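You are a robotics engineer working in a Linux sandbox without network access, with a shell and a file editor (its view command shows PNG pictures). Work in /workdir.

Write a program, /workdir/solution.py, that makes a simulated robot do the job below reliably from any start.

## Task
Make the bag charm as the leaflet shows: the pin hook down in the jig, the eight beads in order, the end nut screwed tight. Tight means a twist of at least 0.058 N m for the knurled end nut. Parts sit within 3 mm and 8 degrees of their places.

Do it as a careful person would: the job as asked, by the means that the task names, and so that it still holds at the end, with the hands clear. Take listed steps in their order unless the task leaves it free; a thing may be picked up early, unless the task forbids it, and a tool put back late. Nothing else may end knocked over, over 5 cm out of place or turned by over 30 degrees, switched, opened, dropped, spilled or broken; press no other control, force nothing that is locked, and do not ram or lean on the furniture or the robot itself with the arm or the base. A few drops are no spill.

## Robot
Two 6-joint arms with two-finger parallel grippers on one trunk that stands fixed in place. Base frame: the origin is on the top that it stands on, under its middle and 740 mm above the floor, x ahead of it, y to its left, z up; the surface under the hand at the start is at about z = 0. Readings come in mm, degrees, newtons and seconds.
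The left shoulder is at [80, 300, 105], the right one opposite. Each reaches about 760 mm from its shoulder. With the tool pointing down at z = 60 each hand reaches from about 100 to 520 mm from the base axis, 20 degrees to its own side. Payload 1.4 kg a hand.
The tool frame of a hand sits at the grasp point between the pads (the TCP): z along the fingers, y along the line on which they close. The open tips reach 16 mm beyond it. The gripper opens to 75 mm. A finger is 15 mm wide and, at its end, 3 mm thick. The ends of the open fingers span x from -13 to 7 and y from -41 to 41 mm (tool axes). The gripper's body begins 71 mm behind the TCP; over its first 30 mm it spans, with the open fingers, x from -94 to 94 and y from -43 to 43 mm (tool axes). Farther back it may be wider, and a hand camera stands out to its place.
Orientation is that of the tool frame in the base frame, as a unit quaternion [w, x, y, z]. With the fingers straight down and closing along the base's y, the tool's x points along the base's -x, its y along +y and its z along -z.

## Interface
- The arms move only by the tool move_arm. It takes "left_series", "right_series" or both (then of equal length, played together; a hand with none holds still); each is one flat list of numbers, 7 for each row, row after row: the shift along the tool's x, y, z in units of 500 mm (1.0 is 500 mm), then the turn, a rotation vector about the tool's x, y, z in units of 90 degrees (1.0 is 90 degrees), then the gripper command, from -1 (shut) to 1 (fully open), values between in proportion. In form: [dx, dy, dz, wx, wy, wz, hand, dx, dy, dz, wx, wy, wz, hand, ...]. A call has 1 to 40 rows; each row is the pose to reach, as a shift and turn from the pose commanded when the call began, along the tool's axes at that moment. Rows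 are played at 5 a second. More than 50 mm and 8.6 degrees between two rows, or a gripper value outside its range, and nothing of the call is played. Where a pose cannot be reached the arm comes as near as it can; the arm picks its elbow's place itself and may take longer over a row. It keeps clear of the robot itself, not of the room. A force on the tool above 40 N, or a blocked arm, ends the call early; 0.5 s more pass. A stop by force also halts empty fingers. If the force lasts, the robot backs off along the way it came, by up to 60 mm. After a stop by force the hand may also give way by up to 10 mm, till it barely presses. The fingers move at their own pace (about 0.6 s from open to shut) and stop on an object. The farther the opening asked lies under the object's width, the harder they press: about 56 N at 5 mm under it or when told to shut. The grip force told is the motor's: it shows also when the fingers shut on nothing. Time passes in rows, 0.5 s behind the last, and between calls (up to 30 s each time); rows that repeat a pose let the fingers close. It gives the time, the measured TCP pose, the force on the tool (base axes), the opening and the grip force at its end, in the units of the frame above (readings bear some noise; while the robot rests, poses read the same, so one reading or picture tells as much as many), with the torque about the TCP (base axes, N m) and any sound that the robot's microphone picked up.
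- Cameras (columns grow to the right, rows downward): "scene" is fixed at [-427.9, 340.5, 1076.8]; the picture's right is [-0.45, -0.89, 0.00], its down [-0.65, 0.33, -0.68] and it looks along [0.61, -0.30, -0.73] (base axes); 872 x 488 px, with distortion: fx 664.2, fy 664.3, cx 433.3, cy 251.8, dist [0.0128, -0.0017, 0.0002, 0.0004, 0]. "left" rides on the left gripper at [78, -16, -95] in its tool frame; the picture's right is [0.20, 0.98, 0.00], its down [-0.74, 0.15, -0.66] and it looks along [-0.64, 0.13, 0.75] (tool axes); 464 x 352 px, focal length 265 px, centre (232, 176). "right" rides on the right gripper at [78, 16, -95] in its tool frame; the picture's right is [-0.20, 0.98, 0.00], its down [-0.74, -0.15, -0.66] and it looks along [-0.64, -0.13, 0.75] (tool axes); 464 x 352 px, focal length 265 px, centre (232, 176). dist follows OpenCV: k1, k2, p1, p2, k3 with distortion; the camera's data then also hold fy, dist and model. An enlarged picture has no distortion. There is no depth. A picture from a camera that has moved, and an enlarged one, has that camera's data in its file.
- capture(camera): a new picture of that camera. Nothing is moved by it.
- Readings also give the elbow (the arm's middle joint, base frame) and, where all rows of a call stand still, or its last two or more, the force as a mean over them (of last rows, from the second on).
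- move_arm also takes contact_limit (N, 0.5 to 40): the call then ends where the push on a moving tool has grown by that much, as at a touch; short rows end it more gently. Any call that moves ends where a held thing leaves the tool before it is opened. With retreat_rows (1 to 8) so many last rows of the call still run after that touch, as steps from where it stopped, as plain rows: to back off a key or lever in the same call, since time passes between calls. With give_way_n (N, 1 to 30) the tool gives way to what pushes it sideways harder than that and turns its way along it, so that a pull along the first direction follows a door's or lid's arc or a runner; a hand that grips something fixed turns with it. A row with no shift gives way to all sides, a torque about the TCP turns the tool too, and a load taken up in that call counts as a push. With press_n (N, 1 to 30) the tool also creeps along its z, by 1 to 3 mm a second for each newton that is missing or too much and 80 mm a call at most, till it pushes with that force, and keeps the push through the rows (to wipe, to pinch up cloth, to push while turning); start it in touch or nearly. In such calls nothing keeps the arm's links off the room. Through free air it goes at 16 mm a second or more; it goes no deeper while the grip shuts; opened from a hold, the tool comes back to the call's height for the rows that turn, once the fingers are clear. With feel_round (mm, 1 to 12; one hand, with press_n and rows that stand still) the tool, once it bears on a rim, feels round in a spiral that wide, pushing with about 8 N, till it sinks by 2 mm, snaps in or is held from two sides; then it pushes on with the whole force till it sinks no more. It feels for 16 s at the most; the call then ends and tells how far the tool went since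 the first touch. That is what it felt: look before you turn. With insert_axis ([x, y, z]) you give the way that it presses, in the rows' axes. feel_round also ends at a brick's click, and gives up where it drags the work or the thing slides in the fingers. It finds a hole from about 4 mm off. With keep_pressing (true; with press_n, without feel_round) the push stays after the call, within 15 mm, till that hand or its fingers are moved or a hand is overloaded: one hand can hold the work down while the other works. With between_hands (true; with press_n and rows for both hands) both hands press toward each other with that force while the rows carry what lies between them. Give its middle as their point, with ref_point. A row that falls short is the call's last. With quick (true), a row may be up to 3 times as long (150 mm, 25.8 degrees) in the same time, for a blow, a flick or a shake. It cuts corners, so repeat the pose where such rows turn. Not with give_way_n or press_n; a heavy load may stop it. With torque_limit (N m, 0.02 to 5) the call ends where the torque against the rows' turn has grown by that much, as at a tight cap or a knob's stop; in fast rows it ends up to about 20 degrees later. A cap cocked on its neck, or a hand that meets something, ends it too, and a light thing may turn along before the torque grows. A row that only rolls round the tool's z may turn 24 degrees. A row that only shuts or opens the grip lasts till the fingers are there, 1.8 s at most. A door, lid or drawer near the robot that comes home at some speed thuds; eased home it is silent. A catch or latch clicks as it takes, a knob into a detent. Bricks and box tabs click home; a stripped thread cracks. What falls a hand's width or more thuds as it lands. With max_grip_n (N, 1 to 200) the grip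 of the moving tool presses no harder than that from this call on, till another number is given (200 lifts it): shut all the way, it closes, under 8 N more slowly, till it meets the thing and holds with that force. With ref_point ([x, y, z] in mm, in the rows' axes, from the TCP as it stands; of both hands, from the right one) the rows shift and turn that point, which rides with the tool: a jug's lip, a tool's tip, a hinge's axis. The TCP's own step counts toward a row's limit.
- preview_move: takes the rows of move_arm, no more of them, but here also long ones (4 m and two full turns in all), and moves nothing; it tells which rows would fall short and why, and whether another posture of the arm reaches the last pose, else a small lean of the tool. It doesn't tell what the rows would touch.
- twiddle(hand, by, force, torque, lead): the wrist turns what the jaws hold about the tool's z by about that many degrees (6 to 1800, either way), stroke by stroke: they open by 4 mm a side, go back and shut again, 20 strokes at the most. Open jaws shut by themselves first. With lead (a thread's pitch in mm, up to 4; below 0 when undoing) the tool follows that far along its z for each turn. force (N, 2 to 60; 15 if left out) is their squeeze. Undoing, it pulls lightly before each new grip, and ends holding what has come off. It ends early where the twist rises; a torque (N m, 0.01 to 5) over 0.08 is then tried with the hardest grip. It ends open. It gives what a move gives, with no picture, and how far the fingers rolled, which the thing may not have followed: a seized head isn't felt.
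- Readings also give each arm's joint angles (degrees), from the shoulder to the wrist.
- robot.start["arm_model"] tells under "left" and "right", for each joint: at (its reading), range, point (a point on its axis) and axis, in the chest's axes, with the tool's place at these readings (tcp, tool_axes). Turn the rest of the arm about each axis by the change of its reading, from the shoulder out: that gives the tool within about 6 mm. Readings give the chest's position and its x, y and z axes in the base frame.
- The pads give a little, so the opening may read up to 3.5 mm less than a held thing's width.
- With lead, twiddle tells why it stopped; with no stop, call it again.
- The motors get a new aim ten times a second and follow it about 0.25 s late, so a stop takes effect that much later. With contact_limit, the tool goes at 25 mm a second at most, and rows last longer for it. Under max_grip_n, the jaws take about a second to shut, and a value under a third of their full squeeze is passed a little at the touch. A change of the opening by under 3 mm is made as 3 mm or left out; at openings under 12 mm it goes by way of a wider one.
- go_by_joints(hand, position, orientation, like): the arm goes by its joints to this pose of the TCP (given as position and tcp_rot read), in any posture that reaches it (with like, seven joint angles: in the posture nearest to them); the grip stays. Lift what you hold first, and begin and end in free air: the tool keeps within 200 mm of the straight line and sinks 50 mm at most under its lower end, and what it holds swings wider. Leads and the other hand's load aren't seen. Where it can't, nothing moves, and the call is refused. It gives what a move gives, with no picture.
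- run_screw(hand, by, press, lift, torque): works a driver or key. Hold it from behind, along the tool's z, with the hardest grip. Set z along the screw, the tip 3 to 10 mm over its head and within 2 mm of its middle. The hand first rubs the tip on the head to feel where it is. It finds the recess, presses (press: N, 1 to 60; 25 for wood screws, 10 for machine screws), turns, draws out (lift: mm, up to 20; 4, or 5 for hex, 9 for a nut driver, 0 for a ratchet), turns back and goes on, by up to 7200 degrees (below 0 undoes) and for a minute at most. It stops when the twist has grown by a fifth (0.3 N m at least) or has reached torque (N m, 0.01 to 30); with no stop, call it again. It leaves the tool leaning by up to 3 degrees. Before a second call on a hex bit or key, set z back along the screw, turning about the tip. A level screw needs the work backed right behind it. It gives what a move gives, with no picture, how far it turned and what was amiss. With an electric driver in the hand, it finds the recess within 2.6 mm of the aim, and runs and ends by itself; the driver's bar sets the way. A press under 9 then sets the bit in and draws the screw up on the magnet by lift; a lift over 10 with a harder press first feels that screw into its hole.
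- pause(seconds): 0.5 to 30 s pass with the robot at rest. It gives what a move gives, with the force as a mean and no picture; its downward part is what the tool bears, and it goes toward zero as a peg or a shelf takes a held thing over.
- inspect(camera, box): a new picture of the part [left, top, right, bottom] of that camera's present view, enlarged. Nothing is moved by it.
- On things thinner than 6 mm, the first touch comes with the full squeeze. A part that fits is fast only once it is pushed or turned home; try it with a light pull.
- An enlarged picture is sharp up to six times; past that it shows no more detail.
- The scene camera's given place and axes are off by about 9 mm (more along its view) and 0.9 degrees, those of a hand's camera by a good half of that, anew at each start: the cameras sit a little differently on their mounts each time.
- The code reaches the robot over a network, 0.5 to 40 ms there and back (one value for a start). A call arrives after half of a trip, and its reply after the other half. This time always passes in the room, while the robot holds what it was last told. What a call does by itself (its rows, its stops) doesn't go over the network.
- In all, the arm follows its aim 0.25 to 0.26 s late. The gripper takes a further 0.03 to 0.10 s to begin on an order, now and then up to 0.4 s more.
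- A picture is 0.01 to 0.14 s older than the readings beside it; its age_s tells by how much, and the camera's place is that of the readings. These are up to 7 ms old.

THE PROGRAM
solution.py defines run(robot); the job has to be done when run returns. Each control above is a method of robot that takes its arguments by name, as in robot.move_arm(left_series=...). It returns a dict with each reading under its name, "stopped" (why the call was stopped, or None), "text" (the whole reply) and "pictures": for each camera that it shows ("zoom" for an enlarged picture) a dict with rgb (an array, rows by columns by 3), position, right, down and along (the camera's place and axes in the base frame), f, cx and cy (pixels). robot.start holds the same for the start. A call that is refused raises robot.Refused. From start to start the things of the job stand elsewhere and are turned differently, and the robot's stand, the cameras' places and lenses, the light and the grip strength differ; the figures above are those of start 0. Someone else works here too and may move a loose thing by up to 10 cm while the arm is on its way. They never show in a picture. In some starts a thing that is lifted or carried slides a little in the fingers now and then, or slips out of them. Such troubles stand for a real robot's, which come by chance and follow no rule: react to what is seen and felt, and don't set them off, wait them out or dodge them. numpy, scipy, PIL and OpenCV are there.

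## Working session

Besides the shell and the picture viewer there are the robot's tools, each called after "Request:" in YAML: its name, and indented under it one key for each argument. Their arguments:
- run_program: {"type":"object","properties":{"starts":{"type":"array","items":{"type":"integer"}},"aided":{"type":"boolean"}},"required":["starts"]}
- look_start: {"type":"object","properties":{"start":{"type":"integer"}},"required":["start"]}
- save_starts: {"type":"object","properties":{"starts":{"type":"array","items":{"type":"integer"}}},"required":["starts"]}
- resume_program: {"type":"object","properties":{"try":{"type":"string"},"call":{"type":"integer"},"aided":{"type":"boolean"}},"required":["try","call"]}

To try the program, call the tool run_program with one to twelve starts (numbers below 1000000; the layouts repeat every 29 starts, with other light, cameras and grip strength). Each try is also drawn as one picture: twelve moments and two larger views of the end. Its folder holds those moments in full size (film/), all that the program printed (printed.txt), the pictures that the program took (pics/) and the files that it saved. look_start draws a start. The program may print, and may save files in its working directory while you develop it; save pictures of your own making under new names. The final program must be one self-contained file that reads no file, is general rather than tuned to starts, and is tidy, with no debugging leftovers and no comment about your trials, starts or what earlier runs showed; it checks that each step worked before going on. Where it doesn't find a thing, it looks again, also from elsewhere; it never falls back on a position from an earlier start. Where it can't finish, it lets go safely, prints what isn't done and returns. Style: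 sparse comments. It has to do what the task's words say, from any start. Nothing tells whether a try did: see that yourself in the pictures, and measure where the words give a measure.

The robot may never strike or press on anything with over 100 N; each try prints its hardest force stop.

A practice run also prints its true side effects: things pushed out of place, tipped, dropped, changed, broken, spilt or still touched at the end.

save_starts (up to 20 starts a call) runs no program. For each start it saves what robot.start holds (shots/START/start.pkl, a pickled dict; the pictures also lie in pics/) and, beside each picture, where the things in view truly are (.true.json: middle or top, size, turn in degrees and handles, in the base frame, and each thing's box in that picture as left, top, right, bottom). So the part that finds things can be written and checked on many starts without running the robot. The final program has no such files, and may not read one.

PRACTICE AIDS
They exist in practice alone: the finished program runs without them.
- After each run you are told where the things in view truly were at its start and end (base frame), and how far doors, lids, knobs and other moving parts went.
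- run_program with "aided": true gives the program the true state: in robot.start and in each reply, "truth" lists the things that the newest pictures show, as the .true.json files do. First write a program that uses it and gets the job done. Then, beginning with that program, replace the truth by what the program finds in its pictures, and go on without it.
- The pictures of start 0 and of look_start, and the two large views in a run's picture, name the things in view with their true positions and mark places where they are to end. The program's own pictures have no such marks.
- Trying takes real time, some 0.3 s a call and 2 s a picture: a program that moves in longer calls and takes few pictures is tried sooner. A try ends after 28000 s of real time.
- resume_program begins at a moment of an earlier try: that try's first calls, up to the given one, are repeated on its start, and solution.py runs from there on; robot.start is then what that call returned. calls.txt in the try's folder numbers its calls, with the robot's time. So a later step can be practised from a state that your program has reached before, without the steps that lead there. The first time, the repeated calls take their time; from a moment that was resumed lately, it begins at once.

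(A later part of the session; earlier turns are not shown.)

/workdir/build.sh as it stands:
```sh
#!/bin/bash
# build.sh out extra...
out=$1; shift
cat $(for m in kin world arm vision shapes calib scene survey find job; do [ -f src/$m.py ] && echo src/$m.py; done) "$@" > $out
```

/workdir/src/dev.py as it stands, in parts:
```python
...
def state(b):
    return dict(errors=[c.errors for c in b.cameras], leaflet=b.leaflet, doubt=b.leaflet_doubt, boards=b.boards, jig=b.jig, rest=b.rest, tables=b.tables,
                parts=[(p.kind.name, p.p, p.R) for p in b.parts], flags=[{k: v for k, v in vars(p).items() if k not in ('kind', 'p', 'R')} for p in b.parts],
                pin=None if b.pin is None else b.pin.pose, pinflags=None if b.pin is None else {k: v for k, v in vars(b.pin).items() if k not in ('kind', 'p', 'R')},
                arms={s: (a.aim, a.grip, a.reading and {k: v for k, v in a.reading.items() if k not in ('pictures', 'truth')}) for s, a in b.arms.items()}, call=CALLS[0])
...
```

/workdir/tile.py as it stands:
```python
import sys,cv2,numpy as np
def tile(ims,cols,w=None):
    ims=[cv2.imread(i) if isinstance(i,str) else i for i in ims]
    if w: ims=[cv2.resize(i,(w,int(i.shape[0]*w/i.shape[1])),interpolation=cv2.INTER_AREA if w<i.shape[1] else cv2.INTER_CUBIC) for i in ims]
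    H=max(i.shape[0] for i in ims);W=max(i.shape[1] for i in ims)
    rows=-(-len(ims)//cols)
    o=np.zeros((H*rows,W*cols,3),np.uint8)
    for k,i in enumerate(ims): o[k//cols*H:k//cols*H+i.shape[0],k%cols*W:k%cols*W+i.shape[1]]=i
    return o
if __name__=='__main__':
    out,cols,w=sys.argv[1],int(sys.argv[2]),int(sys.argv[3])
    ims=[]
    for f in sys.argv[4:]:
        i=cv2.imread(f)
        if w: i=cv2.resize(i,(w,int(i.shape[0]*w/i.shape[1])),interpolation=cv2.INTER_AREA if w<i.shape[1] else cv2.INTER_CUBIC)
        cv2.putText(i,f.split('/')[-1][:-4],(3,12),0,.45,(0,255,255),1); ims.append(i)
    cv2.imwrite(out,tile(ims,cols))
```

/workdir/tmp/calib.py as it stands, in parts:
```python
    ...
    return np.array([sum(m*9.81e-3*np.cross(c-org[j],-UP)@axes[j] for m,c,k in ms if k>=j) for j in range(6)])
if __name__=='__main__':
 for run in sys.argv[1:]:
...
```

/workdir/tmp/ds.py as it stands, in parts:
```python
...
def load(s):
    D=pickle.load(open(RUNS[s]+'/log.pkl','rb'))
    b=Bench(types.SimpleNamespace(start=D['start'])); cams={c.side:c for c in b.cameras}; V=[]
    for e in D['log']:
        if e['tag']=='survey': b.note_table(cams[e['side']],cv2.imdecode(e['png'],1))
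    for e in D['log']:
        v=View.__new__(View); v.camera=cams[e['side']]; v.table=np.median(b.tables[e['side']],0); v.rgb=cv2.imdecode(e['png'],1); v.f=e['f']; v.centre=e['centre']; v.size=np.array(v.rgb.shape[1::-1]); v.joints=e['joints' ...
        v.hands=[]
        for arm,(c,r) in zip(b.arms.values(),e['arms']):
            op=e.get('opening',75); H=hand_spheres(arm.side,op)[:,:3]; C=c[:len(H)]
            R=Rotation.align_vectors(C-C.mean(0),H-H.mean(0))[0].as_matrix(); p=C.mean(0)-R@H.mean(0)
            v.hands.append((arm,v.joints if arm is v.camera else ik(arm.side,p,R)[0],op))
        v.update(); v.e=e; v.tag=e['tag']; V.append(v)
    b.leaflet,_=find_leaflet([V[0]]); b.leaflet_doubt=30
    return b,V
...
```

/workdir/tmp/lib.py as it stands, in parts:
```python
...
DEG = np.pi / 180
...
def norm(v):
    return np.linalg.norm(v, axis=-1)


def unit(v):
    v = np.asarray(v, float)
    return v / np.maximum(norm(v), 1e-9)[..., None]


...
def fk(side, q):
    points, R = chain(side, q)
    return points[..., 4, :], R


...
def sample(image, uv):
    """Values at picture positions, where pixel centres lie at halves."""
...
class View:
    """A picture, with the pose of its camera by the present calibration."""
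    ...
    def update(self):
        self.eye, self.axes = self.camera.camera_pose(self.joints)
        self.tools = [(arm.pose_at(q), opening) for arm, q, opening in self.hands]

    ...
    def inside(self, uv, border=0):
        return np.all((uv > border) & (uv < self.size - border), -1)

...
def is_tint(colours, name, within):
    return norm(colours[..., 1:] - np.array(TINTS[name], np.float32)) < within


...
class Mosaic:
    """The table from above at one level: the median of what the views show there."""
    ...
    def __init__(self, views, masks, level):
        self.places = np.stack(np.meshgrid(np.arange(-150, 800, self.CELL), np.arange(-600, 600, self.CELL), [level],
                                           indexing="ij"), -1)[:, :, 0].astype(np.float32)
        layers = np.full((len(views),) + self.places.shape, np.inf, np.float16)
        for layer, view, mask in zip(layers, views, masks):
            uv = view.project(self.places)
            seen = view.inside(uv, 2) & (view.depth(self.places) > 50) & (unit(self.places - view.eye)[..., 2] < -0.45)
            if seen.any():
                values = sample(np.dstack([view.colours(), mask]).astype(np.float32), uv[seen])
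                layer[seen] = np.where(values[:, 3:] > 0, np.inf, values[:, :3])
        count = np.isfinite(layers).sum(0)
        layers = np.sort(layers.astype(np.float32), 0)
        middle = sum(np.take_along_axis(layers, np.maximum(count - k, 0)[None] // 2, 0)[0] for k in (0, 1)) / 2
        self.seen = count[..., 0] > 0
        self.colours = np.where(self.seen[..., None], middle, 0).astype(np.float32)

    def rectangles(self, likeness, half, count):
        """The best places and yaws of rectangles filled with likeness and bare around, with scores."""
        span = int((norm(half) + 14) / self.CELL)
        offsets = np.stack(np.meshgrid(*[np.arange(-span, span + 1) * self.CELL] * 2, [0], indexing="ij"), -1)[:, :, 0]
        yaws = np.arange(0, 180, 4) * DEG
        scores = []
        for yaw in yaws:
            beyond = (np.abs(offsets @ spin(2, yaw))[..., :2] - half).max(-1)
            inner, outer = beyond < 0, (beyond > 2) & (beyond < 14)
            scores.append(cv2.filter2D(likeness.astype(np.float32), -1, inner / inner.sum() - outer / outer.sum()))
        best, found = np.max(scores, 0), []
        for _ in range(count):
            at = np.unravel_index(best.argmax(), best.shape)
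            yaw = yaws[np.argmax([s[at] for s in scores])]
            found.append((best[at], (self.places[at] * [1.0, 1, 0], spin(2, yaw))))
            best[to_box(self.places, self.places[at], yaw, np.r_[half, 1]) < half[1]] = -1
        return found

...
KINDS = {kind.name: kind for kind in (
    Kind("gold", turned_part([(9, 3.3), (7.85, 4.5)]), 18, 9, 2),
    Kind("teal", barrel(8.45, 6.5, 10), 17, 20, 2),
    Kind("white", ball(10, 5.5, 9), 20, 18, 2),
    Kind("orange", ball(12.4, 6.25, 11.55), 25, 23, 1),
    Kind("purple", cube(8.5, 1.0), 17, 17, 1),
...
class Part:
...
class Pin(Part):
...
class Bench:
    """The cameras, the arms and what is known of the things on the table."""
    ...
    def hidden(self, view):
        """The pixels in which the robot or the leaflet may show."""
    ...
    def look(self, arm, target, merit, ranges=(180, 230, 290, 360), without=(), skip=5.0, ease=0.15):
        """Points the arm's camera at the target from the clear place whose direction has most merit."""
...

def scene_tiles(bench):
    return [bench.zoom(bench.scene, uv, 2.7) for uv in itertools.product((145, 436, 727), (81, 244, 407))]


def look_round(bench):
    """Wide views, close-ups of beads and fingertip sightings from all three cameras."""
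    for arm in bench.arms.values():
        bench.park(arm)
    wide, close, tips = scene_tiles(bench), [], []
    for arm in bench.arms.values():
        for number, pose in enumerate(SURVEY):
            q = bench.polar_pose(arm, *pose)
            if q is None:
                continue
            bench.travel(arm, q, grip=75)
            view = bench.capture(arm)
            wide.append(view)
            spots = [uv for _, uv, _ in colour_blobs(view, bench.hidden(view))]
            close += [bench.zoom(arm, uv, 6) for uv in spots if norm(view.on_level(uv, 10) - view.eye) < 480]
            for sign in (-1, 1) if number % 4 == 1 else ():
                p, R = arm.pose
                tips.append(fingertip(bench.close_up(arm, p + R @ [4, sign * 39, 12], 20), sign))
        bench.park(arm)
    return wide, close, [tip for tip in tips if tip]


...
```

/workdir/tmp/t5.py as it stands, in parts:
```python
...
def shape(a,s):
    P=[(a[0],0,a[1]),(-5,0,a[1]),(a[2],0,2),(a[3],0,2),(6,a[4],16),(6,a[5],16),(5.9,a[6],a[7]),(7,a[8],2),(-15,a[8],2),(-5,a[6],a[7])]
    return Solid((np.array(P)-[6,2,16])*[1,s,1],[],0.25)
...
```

Request:
run_program:
  starts: [0,1,2,3,4,5,8,11,15,19,24,26]

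```text
start 0: the simulator could not run this start; take another

start 1: the program ran to its end; ended at 120 s after 151 calls; force stops 0; side effects: none; picture: runs/010_start1/film.png
truly, at the start (base frame, mm): charm pin middle [332.0, -266.0, 22.0], turned -1.0 degrees; gold disc bead middle [215.0, 300.0, 5.0], turned 65.0 degrees; teal barrel bead middle [292.0, -92.0, 10.0], turned 64.0 degrees; white round bead middle [36.0, -102.0, 9.0], turned 4.0 degrees; large orange bead middle [93.0, 11.0, 12.0], turned 139.0 degrees; white round bead middle [303.0, 51.0, 9.0], turned 119.0 degrees; purple cube bead middle [111.0, 147.0, 9.0], turned 67.0 degrees; teal barrel bead middle [251.0, -44.0, 10.0], turned 29.0 degrees; gold disc bead middle [318.0, -14.0, 5.0], turned -116.0 degrees; knurled end nut middle [80.0, -101.0, 8.0], turned 0.0 degrees; pin rest middle [332.0, -269.0, 13.0], turned -91.0 degrees; green cube bead middle [235.0, 195.0, 19.0], turned -90.0 degrees; bead board middle [205.0, -240.0, 8.0], turned -90.0 degrees; sealed bead jar middle [630.0, 340.0, 40.0], turned -81.0 degrees; leaflet middle [490.0, 39.0, 133.0], turned -98.0 degrees; bead board middle [205.0, 140.0, 8.0], turned -90.0 degrees
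truly, at the end (base frame, mm): charm pin middle [332.0, -266.0, 22.0], turned -1.0 degrees; gold disc bead middle [215.0, 300.0, 5.0], turned 65.0 degrees; white round bead middle [36.0, -102.0, 9.0], turned 4.0 degrees; large orange bead middle [93.0, 11.0, 12.0], turned 139.0 degrees; white round bead middle [303.0, 51.0, 9.0], turned 119.0 degrees; purple cube bead middle [111.0, 147.0, 9.0], turned 67.0 degrees; teal barrel bead middle [251.0, -44.0, 10.0], turned 29.0 degrees; knurled end nut middle [80.0, -101.0, 8.0], turned 0.0 degrees; pink round bead middle [235.0, -240.0, 19.0], turned -90.0 degrees; bead board middle [205.0, -240.0, 8.0], turned -90.0 degrees; pin rest middle [332.0, -269.0, 13.0], turned -91.0 degrees; green cube bead middle [235.0, 195.0, 19.0], turned -90.0 degrees; black barrel bead middle [175.0, 140.0, 20.0], turned -90.0 degrees; bead board middle [205.0, 140.0, 8.0], turned -90.0 degrees
not recognised gold

start 2: the simulator could not run this start; take another

start 3: the program ran to its end; ended at 220 s after 192 calls; force stops 0; side effects: none; picture: runs/010_start3/film.png
truly, at the start (base frame, mm): charm pin middle [407.0, -92.0, 22.0], turned 0.0 degrees; gold disc bead middle [171.0, 127.0, 5.0], turned -6.0 degrees; teal barrel bead middle [300.0, -158.0, 10.0], turned 82.0 degrees; large orange bead middle [165.0, -11.0, 12.0], turned -17.0 degrees; white round bead middle [175.0, 266.0, 9.0], turned 80.0 degrees; purple cube bead middle [349.0, 214.0, 9.0], turned 98.0 degrees; teal barrel bead middle [416.0, 350.0, 10.0], turned 17.0 degrees; gold disc bead middle [295.0, 86.0, 6.0], turned -107.0 degrees; knurled end nut middle [190.0, -144.0, 8.0], turned 164.0 degrees; green cube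 bead middle [335.0, 395.0, 19.0], turned -90.0 degrees; bead board middle [305.0, 340.0, 8.0], turned -90.0 degrees; pin rest middle [408.0, -95.0, 13.0], turned -90.0 degrees; leaflet middle [653.0, 258.0, 133.0], turned -105.0 degrees; pink round bead middle [335.0, -40.0, 19.0], turned -90.0 degrees; bead board middle [305.0, -40.0, 8.0], turned -90.0 degrees; cord spool middle [720.0, -410.0, 20.0], turned -90.0 degrees
truly, at the end (base frame, mm): charm pin middle [407.0, -92.0, 22.0], turned 0.0 degrees; gold disc bead middle [171.0, 127.0, 5.0], turned -6.0 degrees; teal barrel bead middle [300.0, -158.0, 10.0], turned 82.0 degrees; large orange bead middle [165.0, -11.0, 12.0], turned -17.0 degrees; white round bead middle [175.0, 266.0, 9.0], turned 80.0 degrees; purple cube bead middle [349.0, 214.0, 9.0], turned 98.0 degrees; teal barrel bead middle [416.0, 350.0, 10.0], turned 17.0 degrees; gold disc bead middle [295.0, 86.0, 6.0], turned -107.0 degrees; knurled end nut middle [190.0, -144.0, 8.0], turned 164.0 degrees; bead board middle [305.0, 340.0, 8.0], turned -90.0 degrees
not recognised nut

start 4: the simulator could not run this start; take another

start 5: the simulator could not run this start; take another

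start 8: the program did not end by itself; ended at 86 s after 134 calls; force stops 0; side effects: none; picture: runs/010_start8/film.png
truly, at the start (base frame, mm): charm pin middle [328.0, -303.0, 22.0], turned 0.0 degrees; gold disc bead middle [304.0, -134.0, 5.0], turned 22.0 degrees; teal barrel bead middle [251.0, -154.0, 10.0], turned -70.0 degrees; white round bead middle [389.0, 20.0, 9.0], turned -146.0 degrees; large orange bead middle [91.0, -158.0, 12.0], turned 115.0 degrees; white round bead middle [101.0, -88.0, 9.0], turned -111.0 degrees; purple cube bead middle [90.0, -44.0, 9.0], turned 175.0 degrees; teal barrel bead middle [107.0, 33.0, 10.0], turned -175.0 degrees; gold disc bead middle [366.0, -118.0, 5.0], turned 90.0 degrees; knurled end nut middle [22.0, -197.0, 8.0], turned 11.0 degrees; pin rest middle [329.0, -306.0, 13.0], turned -90.0 degrees; leaflet middle [550.0, -214.0, 133.0], turned -94.0 degrees; pink round bead middle [235.0, -290.0, 19.0], turned -90.0 degrees; bead board middle [205.0, -290.0, 8.0], turned -90.0 degrees; sealed bead jar middle [630.0, 290.0, 40.0], turned -81.0 degrees; green cube bead middle [235.0, 145.0, 19.0], turned -90.0 degrees
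truly, at the end (base frame, mm): charm pin middle [328.0, -303.0, 22.0], turned 0.0 degrees; gold disc bead middle [304.0, -134.0, 5.0], turned 22.0 degrees; teal barrel bead middle [251.0, -154.0, 10.0], turned -70.0 degrees; large orange bead middle [91.0, -158.0, 12.0], turned 115.0 degrees; white round bead middle [101.0, -88.0, 9.0], turned -111.0 degrees; purple cube bead middle [90.0, -44.0, 9.0], turned 175.0 degrees; teal barrel bead middle [107.0, 33.0, 10.0], turned -175.0 degrees; gold disc bead middle [366.0, -118.0, 5.0], turned 90.0 degrees; knurled end nut middle [22.0, -197.0, 8.0], turned 11.0 degrees; pink round bead middle [235.0, -290.0, 19.0], turned -90.0 degrees; bead board middle [205.0, -290.0, 8.0], turned -90.0 degrees; pin rest middle [329.0, -306.0, 13.0], turned -90.0 degrees; green cube bead middle [235.0, 145.0, 19.0], turned -90.0 degrees; bead board middle [205.0, 90.0, 8.0], turned -90.0 degrees

start 11: the simulator could not run this start; take another

start 15: the simulator could not run this start; take another

start 19: the program ran to its end; ended at 224 s after 170 calls; force stops 0; side effects: none; picture: runs/010_start19/film.png
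truly, at the start (base frame, mm): charm pin middle [458.0, -8.0, 22.0], turned -26.0 degrees; gold disc bead middle [417.0, 142.0, 5.0], turned -83.0 degrees; teal barrel bead middle [345.0, 132.0, 10.0], turned 42.0 degrees; white round bead middle [272.0, 424.0, 9.0], turned -66.0 degrees; large orange bead middle [172.0, 82.0, 12.0], turned 92.0 degrees; white round bead middle [224.0, 68.0, 9.0], turned -126.0 degrees; purple cube bead middle [218.0, 212.0, 9.0], turned 168.0 degrees; teal barrel bead middle [350.0, 72.0, 10.0], turned 52.0 degrees; gold disc bead middle [93.0, -177.0, 5.0], turned 106.0 degrees; knurled end nut middle [191.0, -4.0, 8.0], turned 94.0 degrees; green cube bead middle [353.0, 319.0, 19.0], turned -117.0 degrees; bead board middle [301.0, 284.0, 8.0], turned -117.0 degrees; black barrel bead middle [275.0, 298.0, 20.0], turned -117.0 degrees; pink round bead middle [335.0, -90.0, 19.0], turned -90.0 degrees; bead board middle [305.0, -90.0, 8.0], turned -90.0 degrees; leaflet middle [650.0, 139.0, 133.0], turned -94.0 degrees
truly, at the end (base frame, mm): charm pin middle [458.0, -8.0, 22.0], turned -26.0 degrees; gold disc bead middle [417.0, 142.0, 5.0], turned -83.0 degrees; teal barrel bead middle [345.0, 132.0, 10.0], turned 42.0 degrees; white round bead middle [272.0, 424.0, 9.0], turned -66.0 degrees; large orange bead middle [172.0, 82.0, 12.0], turned 92.0 degrees; white round bead middle [224.0, 68.0, 9.0], turned -126.0 degrees; purple cube bead middle [218.0, 212.0, 9.0], turned 168.0 degrees; knurled end nut middle [191.0, -4.0, 8.0], turned 94.0 degrees; black barrel bead middle [275.0, 298.0, 20.0], turned -117.0 degrees; bead board middle [301.0, 284.0, 8.0], turned -117.0 degrees; green cube bead middle [353.0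, 319.0, 19.0], turned -117.0 degrees; bead board middle [305.0, -90.0, 8.0], turned -90.0 degrees
not recognised nut

start 24: the program ran to its end; ended at 191 s after 208 calls; force stops 1, the hardest at 48 N; side effects: bc stock2 tipped; bc stock2 was pushed out of place; bc stock1 was pushed out of place; picture: runs/010_start24/film.png
truly, at the start (base frame, mm): charm pin middle [591.0, -261.0, 22.0], turned 30.0 degrees; gold disc bead middle [-21.0, -133.0, 5.0], turned 10.0 degrees; white round bead middle [269.0, -63.0, 19.0], turned 5.0 degrees; large orange bead middle [344.0, -85.0, 12.0], turned -17.0 degrees; white round bead middle [485.0, -70.0, 9.0], turned -126.0 degrees; purple cube bead middle [108.0, -141.0, 9.0], turned -82.0 degrees; teal barrel bead middle [316.0, 122.0, 10.0], turned -119.0 degrees; gold disc bead middle [363.0, -485.0, 5.0], turned 67.0 degrees; knurled end nut middle [363.0, -25.0, 8.0], turned -144.0 degrees; pink round bead middle [477.0, -286.0, 19.0], turned -45.0 degrees; bead board middle [456.0, -308.0, 8.0], turned -45.0 degrees; sealed bead jar middle [346.0, 403.0, 40.0], turned -36.0 degrees; sealed bead jar middle [297.0, 481.0, 40.0], turned -45.0 degrees; pin rest middle [593.0, -264.0, 13.0], turned -60.0 degrees; sealed bead jar middle [226.0, 537.0, 40.0], turned -54.0 degrees; leaflet middle [600.0, 18.0, 133.0], turned -48.0 degrees
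truly, at the end (base frame, mm): charm pin middle [591.0, -261.0, 22.0], turned 30.0 degrees; gold disc bead middle [67.0, -105.0, 5.0], turned 14.0 degrees; teal barrel bead middle [245.0, -310.0, 10.0], turned 22.0 degrees; white round bead middle [269.0, -63.0, 19.0], turned 5.0 degrees; large orange bead middle [344.0, -85.0, 12.0], turned -17.0 degrees; white round bead middle [485.0, -70.0, 9.0], turned -126.0 degrees; purple cube bead middle [108.0, -141.0, 9.0], turned -82.0 degrees; teal barrel bead middle [316.0, 122.0, 10.0], turned -119.0 degrees; gold disc bead middle [363.0, -485.0, 5.0], turned 67.0 degrees; knurled end nut middle [363.0, -25.0, 8.0], turned -144.0 degrees; sealed bead jar middle [256.0, 423.0, 40.0], turned -124.0 degrees; sealed bead jar middle [238.0, 292.0, 30.0], turned -128.0 degrees; bead board middle [456.0, -308.0, 8.0], turned -45.0 degrees; pink round bead middle [477.0, -286.0, 19.0], turned -45.0 degrees; black barrel bead middle [166.0, -60.0, 20.0], turned -45.0 degrees
missing white
not recognised purple
not recognised gold

start 26: the program ran to its end; ended at 118 s after 161 calls; force stops 0; side effects: none; picture: runs/010_start26/film.png
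truly, at the start (base frame, mm): charm pin middle [455.0, -217.0, 22.0], turned 21.0 degrees; gold disc bead middle [205.0, 202.0, 5.0], turned 47.0 degrees; teal barrel bead middle [218.0, 10.0, 10.0], turned -47.0 degrees; white round bead middle [406.0, 14.0, 9.0], turned -140.0 degrees; white round bead middle [177.0, -61.0, 9.0], turned -65.0 degrees; purple cube bead middle [335.0, 59.0, 9.0], turned -32.0 degrees; teal barrel bead middle [448.0, -15.0, 10.0], turned 121.0 degrees; gold disc bead middle [194.0, -178.0, 5.0], turned 177.0 degrees; knurled end nut middle [371.0, -304.0, 7.0], turned -1.0 degrees; green cube bead middle [335.0, 245.0, 19.0], turned -90.0 degrees; pin rest middle [457.0, -220.0, 13.0], turned -69.0 degrees; bead board middle [314.0, -209.0, 8.0], turned -87.0 degrees; bead board middle [305.0, 190.0, 8.0], turned -90.0 degrees; black barrel bead middle [275.0, 190.0, 20.0], turned -90.0 degrees; leaflet middle [620.0, 87.0, 133.0], turned -88.0 degrees; sealed bead jar middle [730.0, 390.0, 40.0], turned -81.0 degrees
truly, at the end (base frame, mm): charm pin middle [455.0, -217.0, 22.0], turned 21.0 degrees; gold disc bead middle [205.0, 202.0, 5.0], turned 47.0 degrees; teal barrel bead middle [218.0, 10.0, 10.0], turned -47.0 degrees; white round bead middle [406.0, 14.0, 9.0], turned -140.0 degrees; large orange bead middle [339.0, -127.0, 22.0], turned -39.0 degrees; white round bead middle [177.0, -61.0, 9.0], turned -65.0 degrees; purple cube bead middle [335.0, 59.0, 9.0], turned -32.0 degrees; teal barrel bead middle [414.0, 73.0, 10.0], turned 125.0 degrees; gold disc bead middle [194.0, -178.0, 5.0], turned 177.0 degrees; knurled end nut middle [371.0, -304.0, 7.0], turned -1.0 degrees; green cube bead middle [335.0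, 245.0, 19.0], turned -90.0 degrees; black barrel bead middle [275.0, 190.0, 20.0], turned -90.0 degrees; bead board middle [314.0, -209.0, 8.0], turned -87.0 degrees; pink round bead middle [344.0, -207.0, 19.0], turned -87.0 degrees; bead board middle [305.0, 190.0, 8.0], turned -90.0 degrees; pin rest middle [457.0, -220.0, 13.0], turned -69.0 degrees
not recognised teal
not recognised purple
not recognised white
```

```bash
cd /workdir && ls runs | tail -15 && cat runs/010_start8/printed.txt | tail -5; echo ---; cat runs/010_start8/out.txt; tail -2 runs/010_start8/calls.txt; echo ---; cat runs/010_start24/out.txt | cut -c1-200; free -m; nproc
```

```text
009_start2
009_start26
009_start6
010_start0
010_start1
010_start11
010_start15
010_start19
010_start2
010_start24
010_start26
010_start3
010_start4
010_start5
010_start8
---
 182 c133 jig [180.31 -99.38   0.01] 90.10406570367371 rest [ 328.75 -303.92   -0.  ] boards [array([ 205.24, -288.93,   -0.  ]), array([204.95,  91.19,  -0.01])]
 183 c133  pin_on_rest([29]) -> fit([ 328.4 -241.2   22.3] z[ 0.01 -1.   -0.  ] s0.35 e128 sh1.00)
 183 c133 teal [107.15  34.07  10.01]
 183 c133 teal [ 251.34 -152.96    9.95]
 183 c133 purple [ 90.48 -43.06   8.39]
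 183 c133 orange [  90.75 -158.19   11.63]
 183 c133 pink [ 236.09 -289.71   19.02]
 183 c133 green [235.54 147.67  18.29]
 183 c133 white [388.41  20.99   9.31]
 183 c133 white [101.22 -87.85   8.92]
 183 c133 gold [ 366.73 -116.48    4.37]
 183 c133 gold [ 304.74 -132.41    4.42]
 183 c133 black [174.95  91.41  20.24]
 183 c133 checkpoint survey
133 67.5 s move_arm
134 86.1 s inspect
---
 756 c113 jig [ 305.46 -190.92    0.05] 135.0978446001523 rest [ 594.55 -264.84   -0.  ] boards [array([187.38, -38.2 ,  -0.03]), array([ 457.82, -308.19,    0.  ])]
 756 c113  pin_on_rest([29]) -> fit([ 566.4 -210.    19.5] z[ 0.52 -0.86 -0.02] s0.41 e238 sh1.00)
 756 c113 teal [316.43 122.66   9.93]
 756 c113 purple [ 108.62 -140.72    8.42]
 756 c113 orange [344.94 -83.92  11.94]
 756 c113 pink [ 479.72 -286.15   18.81]
 756 c113 green [169.71  22.34  18.57]
 756 c113 white [487.25 -68.69   8.71]
 756 c113 black [166.27 -59.18  20.12]
 756 c113 checkpoint survey
 764 c115   recognise(v91 nut [365. -25.  13.] 12) -> fit([362.1 -24.2   9.9] z[-0.17 -0.04  0.99] s0.46 e21 sh1.00)
 764 c115  hunt(nut [29] 8) -> nut@[362.1 -24.2   9.9] z[-0.17 -0.04  0.99]
 772 c117   recognise(v93 gold [353.37 446.82  12.  ] 12) -> None
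 774 c118   recognise(v94 gold [ -20.  -132.5   13. ] 12) -> fit([ -17.4 -132.6   -0.5] z[-0.39  0.01  0.92] s0.41 e18 sh1.00)
 774 c118  hunt(gold [29] 8) -> gold@[ -17.4 -132.6   -0.5] z[-0.39  0.01  0.92]
 780 c120   recognise(v96 gold [353.37 446.82  12.  ] 12) -> None
 782 c121   recognise(v97 gold [  82.5 -497.5   13. ] 12) -> None
 783 c122   recognise(v98 gold [ 117.5 -385.    13. ] 12) -> None
 785 c123   recognise(v99 gold [327.5 380.   13. ] 12) -> None
 787 c124   recognise(v100 gold [ 145.  -552.5   13. ] 12) -> None
 789 c125   recognise(v101 gold [ 107.5 -520.    13. ] 12) -> None
 791 c126   recognise(v102 gold [ 132.5 -542.5   13. ] 12) -> None
 792 c127   recognise(v103 gold [ 375. -585.   13.] 12) -> None
 794 c128   recognise(v104 gold [ 260.  -147.5   13. ] 12) -> None
 796 c129   recognise(v105 gold [ 402.5 -580.    13. ] 12) -> None
 798 c130   recognise(v106 gold [ 140. -385.   13.] 12) -> None
 799 c131   recognise(v107 gold [ 495. -365.   13.] 12) -> None
 801 c132   recognise(v108 gold [ 22.5 387.5  13. ] 12) -> None
 803 c133   recognise(v109 gold [257.5 297.5  13. ] 12) -> None
 805 c134   recognise(v110 gold [255.  332.5  13. ] 12) -> None
 807 c135   recognise(v111 gold [232.5 310.   13. ] 12) -> None
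 808 c136   recognise(v112 gold [320.  412.5  13. ] 12) -> None
 810 c137   recognise(v113 gold [367.5 402.5  13. ] 12) -> None
 812 c138   recognise(v114 gold [ 647.5 -500.    13. ] 12) -> None
 813 c139   recognise(v115 gold [ 602.5 -510.    13. ] 12) -> None
 815 c140   recognise(v116 gold [ 597.5 -387.5   13. ] 12) -> None
 818 c141    stopped: stopped in row 11 (left hand): the arm was blocked (hand on something outside); the commanded pose is now the measured one
 818 c141   look(left [353.37 446.82  12.  ]) -> None
 819 c142   recognise(v117 gold [353.37 446.82  12.  ] 12) -> None
 821 c143   look(right [ 245. -295.   13.]) -> None
 822 c144   recognise(v118 gold [ 245. -295.   13.] 12) -> None
 825 c145   look(right [  82.5 -497.5   13. ]) -> None
 826 c146   recognise(v119 gold [  82.5 -497.5   13. ] 12) -> None
 829 c147   look(right [ 355. -475.   13.]) -> None
 830 c148   recognise(v120 gold [ 355. -475.   13.] 12) -> fit([ 363.  -482.7    7.3] z[0.01 0.01 1.  ] s0.67 e60 sh1.00)
 830 c148  hunt(gold [29] 8) -> gold@[ 363.  -482.7    7.3] z[0.01 0.01 1.  ]
 838 c150   recognise(v122 teal [ 246.19 -309.2    12.  ] 12) -> fit([ 248.2 -310.6    8.4] z[-0.01 -0.01  1.  ] s0.72 e70 sh1.00)
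 838 c150  hunt(teal [29] 8) -> teal@[ 248.2 -310.6    8.4] z[-0.01 -0.01  1.  ]
 846 c152   recognise(v124 white [ 260.67 -152.93   12.  ] 12) -> None
 848 c153   recognise(v125 white [ 245. -295.   13.] 12) -> None
 849 c154   recognise(v126 white [  82.5 -497.5   13. ] 12) -> None
 851 c155   recognise(v127 white [ 117.5 -385.    13. ] 12) -> None
 852 c156   recognise(v128 white [327.5 380.   13. ] 12) -> None
 854 c157   recognise(v129 white [ 145.  -552.5   13. ] 12) -> None
 855 c158   recognise(v130 white [ 107.5 -520.    13. ] 12) -> None
 857 c159   recognise(v131 white [ 132.5 -542.5   13. ] 12) -> None
 859 c160   recognise(v132 white [ 375. -585.   13.] 12) -> None
 861 c161   recognise(v133 white [ 402.5 -580.    13. ] 12) -> None
 862 c162   recognise(v134 white [ 140. -385.   13.] 12) -> None
 864 c163   recognise(v135 white [ 495. -365.   13.] 12) -> None
 865 c164   recognise(v136 white [ 22.5 387.5  13. ] 12) -> None
 867 c165   recognise(v137 white [257.5 297.5  13. ] 12) -> None
 868 c166   recognise(v138 white [255.  332.5  13. ] 12) -> None
 870 c167   recognise(v139 white [232.5 310.   13. ] 12) -> None
 872 c168   recognise(v140 white [320.  412.5  13. ] 12) -> None
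 873 c169   recognise(v141 white [367.5 402.5  13. ] 12) -> None
 875 c170   recognise(v142 white [ 647.5 -500.    13. ] 12) -> None
 876 c171   recognise(v143 white [ 602.5 -510.    13. ] 12) -> None
 878 c172   recognise(v144 white [ 597.5 -387.5   13. ] 12) -> None
 879 c173   recognise(v145 white [105.  422.5  13. ] 12) -> None
 880 c174   recognise(v146 white [620.  362.5  13. ] 12) -> None
 883 c175   look(right [ 260.67 -152.93   12.  ]) -> None
 884 c176   recognise(v147 white [ 260.67 -152.93   12.  ] 12) -> None
 886 c177   look(right [ 245. -295.   13.]) -> None
 887 c178   recognise(v148 white [ 245. -295.   13.] 12) -> None
 889 c179   look(right [  82.5 -497.5   13. ]) -> None
 890 c180   recognise(v149 white [  82.5 -497.5   13. ] 12) -> None
 892 c181   look(right [ 117.5 -385.    13. ]) -> None
 893 c182   recognise(v150 white [ 117.5 -385.    13. ] 12) -> None
 895 c183   look(left [327.5 380.   13. ]) -> None
 895 c184   recognise(v151 white [327.5 380.   13. ] 12) -> None
 898 c185    stopped: stopped in row 5 (left hand): the force on the tool passed its limit at 48 N (the readings are from after the stop); the commanded pose is now the measured one
 898 c185   look(left [235.  512.5  13. ]) -> None
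 898 c186   recognise(v152 white [235.  512.5  13. ] 12) -> None
 901 c187   look(right [ 145.  -552.5   13. ]) -> None
 902 c188   recognise(v153 white [ 145.  -552.5   13. ] 12) -> None
 904 c189   look(right [ 107.5 -520.    13. ]) -> None
 904 c190   recognise(v154 white [ 107.5 -520.    13. ] 12) -> None
 904 c190  hunt(white [29] 8) -> None
 907 c191  look(left [316.43 122.66   9.93]) -> None
 908 c192  recognise(v155 teal [316.43 122.66   9.93] 10) -> fit([315.4 123.8  11.9] z[-0.  0.  1.] s0.71 e69 sh1.00)
 911 c193  look(right [ 108.62 -140.72    8.42]) -> None
 912 c194  recognise(v156 purple [ 108.62 -140.72    8.42] 10) -> None
 913 c195  look(right [344.94 -83.92  11.94]) -> None
 914 c196  recognise(v157 orange [344.94 -83.92  11.94] 10) -> fit([344.8 -83.2  13.4] z[-0.  0.  1.] s0.85 e95 sh1.00)
 916 c197  look(right [487.25 -68.69   8.71]) -> None
 916 c198  recognise(v158 white [487.25 -68.69   8.71] 10) -> fit([485.5 -67.6  11.2] z[-0.01  0.    1.  ] s0.86 e83 sh1.00)
 920 c199  look(right [362.06 -24.2    9.89]) -> None
 920 c200  recognise(v159 nut [362.06 -24.2    9.89] 10) -> fit([363.4 -21.7   8.3] z[-0.01 -0.    1.  ] s0.60 e42 sh1.00)
 920 c200   hole_contrast(v159 nut@[363.4 -21.7   8.3] z[-0.01 -0.    1.  ] [-0.01 -0.    1.  ]) -> 
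 920 c200  find_hole(nut@[363.4 -21.7   8.3] z[-0.01 -0.    1.  ] v159) -> None
 923 c201  look(right [ -17.4  -132.6    -0.51]) -> None
 924 c202  recognise(v160 gold [ -17.4  -132.6    -0.51] 10) -> None
 927 c203  look(right [ 363.01 -482.72    7.31]) -> None
 928 c204  recognise(v161 gold [ 363.01 -482.72    7.31] 10) -> fit([ 363.5 -483.2    7.3] z[ 0.01 -0.    1.  ] s0.72 e67 sh1.00)
 929 c205  look(right [ 248.23 -310.61    8.38]) -> None
 930 c206  recognise(v162 teal [ 248.23 -310.61    8.38] 10) -> fit([ 243.6 -309.3   13.1] z[0.01 0.   1.  ] s0.69 e61 sh1.00)
               total        used        free      shared  buff/cache   available
Mem:            3984         277        3794          13          73        3706
Swap:              0           0           0
2
```

View /workdir/runs/010_start24/film.png

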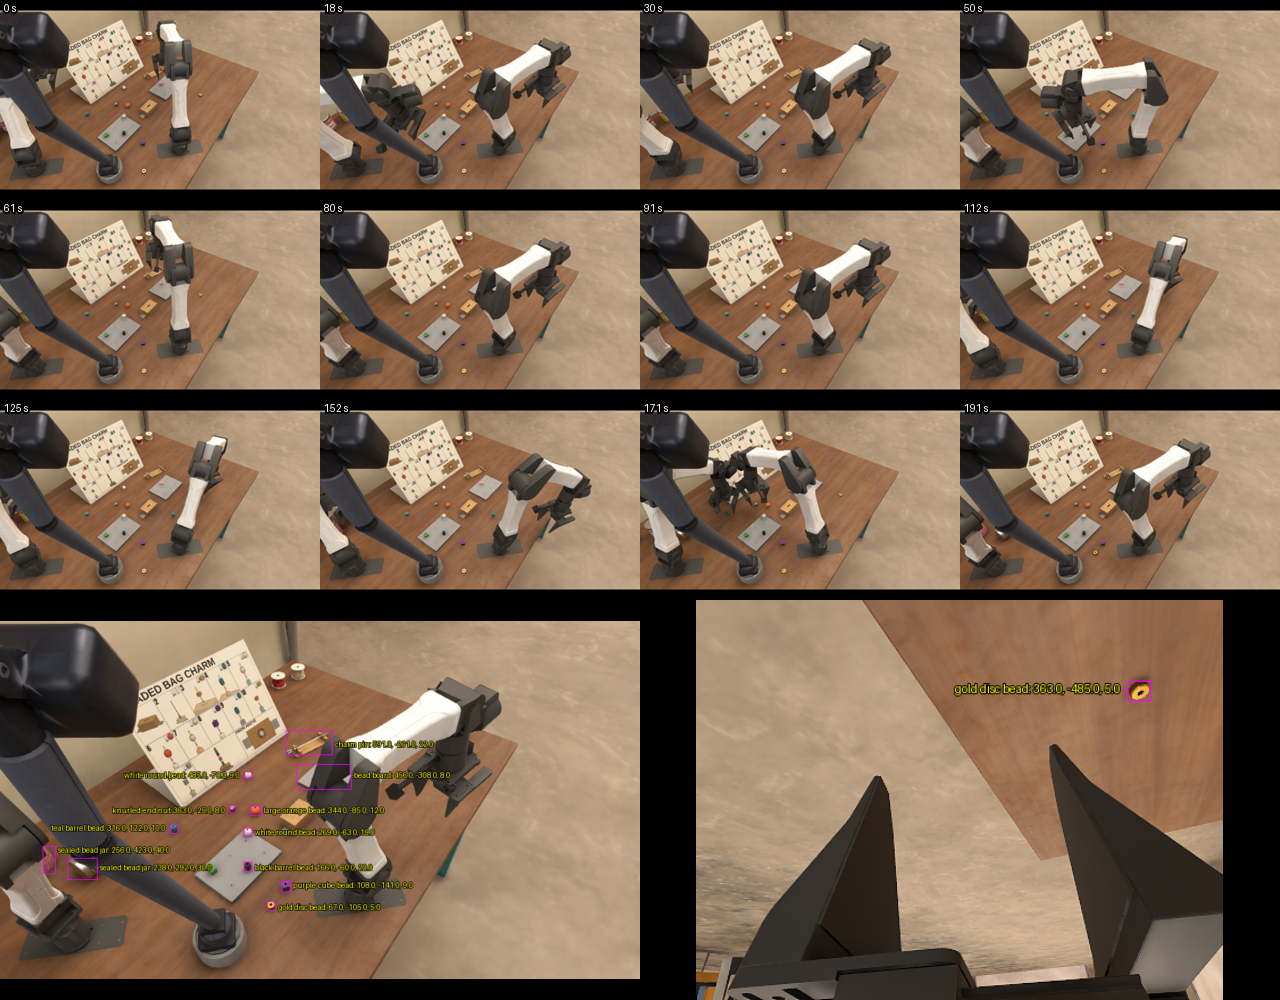

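```bash
cd /workdir && export OMP_NUM_THREADS=1 OPENBLAS_NUM_THREADS=1
cat > tmp/show.py <<'E'
import sys,pickle,glob,cv2,numpy as np
def render(e,w=340):
    im=cv2.imdecode(e['png'],1)[...,::-1].copy(); k=w/im.shape[1]
    im=cv2.resize(im,None,fx=k,fy=k,interpolation=cv2.INTER_AREA); s=''
    for uv,score,_ in e['marks'].values():
        for u in (uv*k).astype(int): im[max(u[1],0):u[1]+1,max(u[0],0):u[0]+1]=(0,255,0)
        s+=' %.2f'%score
    cv2.putText(im,'%d %s %s%s'%(e['n'],e['side'][0],e['tag'][:10],s[:22]),(2,12),0,.42,(0,255,255),1)
    out=np.zeros((int(w*352/464),w,3),np.uint8); h=min(len(out),len(im)); out[:h,:im.shape[1]]=im[:h,:w]; return out
def montage(ims,cols):
    while len(ims)%cols: ims.append(ims[0]*0)
    return np.vstack([np.hstack(ims[i:i+cols]) for i in range(0,len(ims),cols)])
if __name__=='__main__':
    ims=[];w=340
    for a in sys.argv[1:]:
        if a[0]=='w': w=int(a[1:])
        elif '_' in a: L=pickle.load(open(glob.glob('/workdir/runs/'+a.replace('_','_start'))[0]+'/log.pkl','rb'))['log']
        elif a[0].isalpha(): ims+=[render(e,w) for e in L if e['tag']==a]
        elif '-' in a: i,j=map(int,a.split('-')); ims+=[render(e,w) for e in L[i:j+1]]
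        else: ims.append(render(L[int(a)],w))
    cv2.imwrite('/workdir/tmp/o.png',montage(ims,min(len(ims),1380//w)))
E
for s in 1 3 19 26; do echo == $s; grep -E "recognise.* 10\) -> None|jig|hunt\(" runs/010_start$s/out.txt | cut -c1-130; done
```

```text
== 1
 760 c127 jig [179.1  -47.61   0.03] 90.14161306566353 rest [ 331.7  -265.35   -0.01] boards [array([ 204.43, -237.7 ,   -0.  ]), 
 766 c129  hunt(nut [29] 8) -> nut@[ 81.2 -97.1   3.4] z[-0.01 -0.01  1.  ]
 775 c131  hunt(gold [29] 8) -> gold@[213.1 303.    4.6] z[0.01 0.01 1.  ]
 804 c145  recognise(v114 gold [316.76 -10.57   4.43] 10) -> None
== 3
 145 c110 jig [282.76 150.77  -0.01] 89.66551695932826 rest [407.74 -94.79  -0.01] boards [array([306.16, -39.05,  -0.01]), array(
 804 c139  hunt(white [29] 8) -> white@[242.9 496.8   8.8] z[ 0. -0.  1.]
 811 c141  hunt(gold [29] 8) -> gold@[299.4  87.3   4.7] z[ 0.22 -0.18  0.96]
 865 c170  hunt(gold [29] 8) -> gold@[173.3 127.8   4.5] z[ 0.01 -0.    1.  ]
 872 c172  hunt(nut [29] 8) -> nut@[ 198.  -141.4   -0.3] z[-0.   -0.01  1.  ]
 898 c190  recognise(v154 nut [ 198.02 -141.41   -0.31] 10) -> None
== 19
 166 c122 jig [279.96 100.51   0.01] 89.97267333682393 rest [448.14 -28.23  -0.02] boards [array([301.17, 284.74,  -0.01]), array(
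 814 c146  hunt(gold [29] 8) -> gold@[  91.4 -178.4    6. ] z[0. 0. 1.]
 823 c148  hunt(nut [29] 8) -> nut@[191.2  -2.6   6.1] z[-0. -0.  1.]
 852 c168  recognise(v132 nut [191.24  -2.6    6.05] 10) -> None
== 26
 767 c137 jig [279.36  -1.82   0.02] 89.78524738199187 rest [ 454.48 -222.94   -0.01] boards [array([304.68, 187.92,  -0.01]), arr
 773 c139  hunt(nut [29] 8) -> nut@[ 366.1 -306.1   11.2] z[ 0.95 -0.    0.32]
 777 c141  recognise(v116 teal [446.92 -16.92  10.05] 10) -> None
 785 c145  recognise(v118 purple [334.64  56.75   8.78] 10) -> None
 797 c151  recognise(v121 white [176.27 -62.2    9.16] 10) -> None
```

```bash
cd /workdir && export OMP_NUM_THREADS=1 OPENBLAS_NUM_THREADS=1 && python tmp/show.py 010_1 114 010_3 154 010_19 132 010_26 116 118 121 010_24 156 159
```

```text
(no output)
```

View /workdir/tmp/o.png

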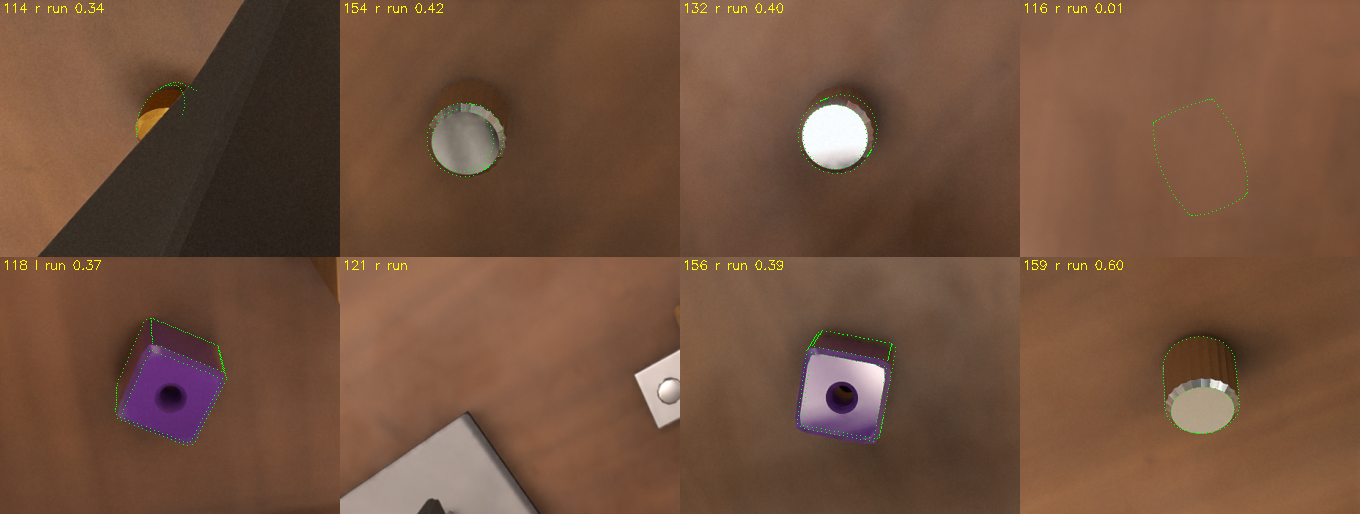

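```bash
cd /workdir && export OMP_NUM_THREADS=1 OPENBLAS_NUM_THREADS=1 && grep -B3 -A1 "v121" runs/010_start26/out.txt | cut -c1-250; grep -B3 -A1 "v114" runs/010_start1/out.txt | cut -c1-250; grep -h stopped runs/010_*/out.txt | cut -c1-220; cat >> tmp/ds.py <<'E'
def restore(b,S):
    for c,e in zip(b.cameras,S['errors']): c.errors=e
    b.leaflet,b.leaflet_doubt,b.boards,b.jig,b.rest,b.tables=[S[k] for k in('leaflet','doubt','boards','jig','rest','tables')]
    b.parts=[Part(KINDS[k],(p,R)) for k,p,R in S['parts']]
    for p,f in zip(b.parts,S['flags']): vars(p).update(f)
    b.pin=None if S['pin'] is None else Pin(S['pin'])
    if b.pin: vars(b.pin).update(S['pinflags'])
    for s,a in b.arms.items(): a.aim,a.grip,a.reading=S['arms'][s]
    vars(b).update(S.get('more',{}))
def load3(run,point=None):
    D=pickle.load(open(glob.glob('/workdir/runs/'+run.replace('_','_start'))[0]+'/log.pkl','rb'))
    b=Bench(types.SimpleNamespace(start=D['start'])); cams={c.side:c for c in b.cameras}; V=[]
    restore(b,D['state'] if point is None else [s for n,s in D['points'] if n==point][-1])
    for e in D['log']:
        v=View.__new__(View); v.camera=cams[e['side']]; v.table=e['table']; v.rgb=cv2.imdecode(e['png'],1); v.f=e['f']; v.centre=e['centre']; v.size=np.array(v.rgb.shape[1::-1]); v.joints=e['joints']; v.fields={}
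        v.hands=[(cams[s],q,o) for s,q,o in e['hands']]; v.update(); v.e=e; v.tag=e['tag']; V.append(v)
    b.D=D
    return b,V
def wides(V): return [v for v in V if v.tag=='scene_tiles'][:9]+[v for v in V if v.tag=='look_round' and v.f<300]
E
cat > tmp/t21.py <<'E'
from ds import *
for run,n,t in (('010_26',121,[176.27,-62.2,9.16]),('010_1',114,[316.76,-10.57,4.43])):
    b,V=load3(run)
    for v in V[n-1:n+2]: print(v.camera.side,v.joints/DEG,v.eye,unit((t-v.eye)@v.axes))
    b.travel=lambda arm,q,**k: print('goal',q/DEG)
    arm=V[n].camera
    p,R=fk(arm.side,V[n-1].joints); x,y,z,w=Rotation.from_matrix(R).as_quat()
    arm.reading=dict(arm.reading); arm.reading[arm.side+'_position']=p; arm.reading[arm.side+'_tcp_rot']=[w,x,y,z]
    b.look(arm,np.array(t),lambda way:np.minimum(way[:,2],.8),without=b.parts)
E
python tmp/t21.py
```

```text
 794 c148  look(left [404.88  11.73   9.07]) -> None
 795 c149  recognise(v120 white [404.88  11.73   9.07] 10) -> fit([405.3  10.4   9. ] z[-0.01 -0.    1.  ] s0.75 e67 sh1.00)
 796 c150  look(right [176.27 -62.2    9.16]) -> None
 797 c151  recognise(v121 white [176.27 -62.2    9.16] 10) -> None
 799 c152  look(left [205.09 201.07   4.43]) -> None
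 797 c142  look(right [  35.87 -104.72   18.9 ]) -> None
 798 c143  recognise(v113 white [  35.87 -104.72   18.9 ] 10) -> fit([  35.1 -101.     9.6] z[0. 0. 1.] s0.86 e90 sh1.00)
 803 c144  look(right [316.76 -10.57   4.43]) -> None
 804 c145  recognise(v114 gold [316.76 -10.57   4.43] 10) -> None
 805 c146  look(right [ 81.17 -97.08   3.44]) -> None
 818 c141    stopped: stopped in row 11 (left hand): the arm was blocked (hand on something outside); the commanded pose is now the measured one
 898 c185    stopped: stopped in row 5 (left hand): the force on the tool passed its limit at 48 N (the readings are from after the stop); the commanded pose is now the measured one
left [ -26.58   32.5    78.35   64.19   21.03 -106.18] [418.7  -27.18 184.67] [ 0.76 -0.33  0.56]
right [ 31.14  20.72  91.55  76.59 -12.06  48.84] [243.27 -63.99 187.08] [-0.11 -0.72  0.69]
left [-17.55 -10.53 128.03  69.41  10.64 -55.87] [167.68 142.61 171.71] [-0.53 -0.82  0.21]
goal [ 64.9    2.13 113.21  64.8   -2.43 -23.58]
right [102.2  -15.97 117.68  76.45   0.69  -2.58] [  29.72 -226.9   215.35] [-0.67  0.09  0.74]
right [ 55.65  -2.34 105.85  79.95  -1.29 -50.94] [ 213.78 -214.37  224.11] [-0.37  0.1   0.92]
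right [ 91.66  -9.92 127.45  60.65   0.62 -43.76] [ 125.79 -182.59  151.98] [-0.84 -0.17  0.51]
goal [ 52.84  28.14  82.23  67.87   1.13 -52.17]
```

```bash
cd /workdir && export OMP_NUM_THREADS=1 OPENBLAS_NUM_THREADS=1 && python - <<'E'
s=open('src/vision.py').read()
old=s[s.index("        layers = np.full((len(views),)"):s.index("    def rectangles")]
new='''        layers = np.full(self.places.shape + (len(views),), 9999, np.int16)
        count, self.bare = np.zeros((2,) + self.places.shape[:2], int)
        for number, (view, mask) in enumerate(zip(views, masks)):
            local = (self.places - view.eye.astype(np.float32)) @ view.axes.astype(np.float32)
            uv = local[..., :2] / np.maximum(local[..., 2:], 1) * np.float32(view.f) + view.centre.astype(np.float32)
            seen = view.inside(uv, 2) & (local[..., 2] > 50) & (view.eye[2] - level > 0.45 * norm(local))
            seen[seen] = ~mask[tuple(uv[seen].astype(int).T[::-1])]
            if seen.any():
                colours = sample(view.colours(), uv[seen])
                layers[seen, :, number] = 1000 * colours
                self.bare[seen] += is_tint(colours, "table", 0.14) & (colours[:, 0] > -0.9)
                count += seen
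        layers.sort()
        middle = sum(np.take_along_axis(layers, np.maximum(count - k, 0)[..., None, None] // 2, -1)[..., 0] for k in (0, 1))
        self.seen = count > 0
        self.colours = np.where(self.seen[..., None], middle / 2000, 0).astype(np.float32)

'''
s=s.replace(old,new)
open('src/vision.py','w').write(s)
E
./build.sh tmp/lib.py; cat > tmp/t22.py <<'E'
from ds import *
import resource
ims=[]
for run in ('010_24','010_3','010_1'):
    b,V=load3(run,'survey'); W=wides(V); t=time.time(); M=[b.hidden(v) for v in W]; t1=time.time()
    m=Mosaic(W,M,9); print(len(W),t1-t,time.time()-t1,resource.getrusage(0).ru_maxrss/1e3)
    c=m.colours; g=c[...,0]-(c[...,1]+c[...,2])/3+4.3
    im=np.clip(np.exp(np.dstack([g+c[...,2]-.35,g,g+c[...,1]+.37])),0,255).astype(np.uint8)*m.seen[...,None]
    k=np.dstack([(m.bare>0)*255,m.seen*128,(m.bare>1)*255]).astype(np.uint8)
    ims.append(np.vstack([im[::-1,::-1],k[::-1,::-1]]))
cv2.imwrite('tmp/o.png',np.hstack(ims))
E
python tmp/t22.py
```

```text
29 0.19298934936523438 0.7663803100585938 338.348
29 0.18419432640075684 0.5943994522094727 453.0
29 0.1663987636566162 0.5821659564971924 453.0
```

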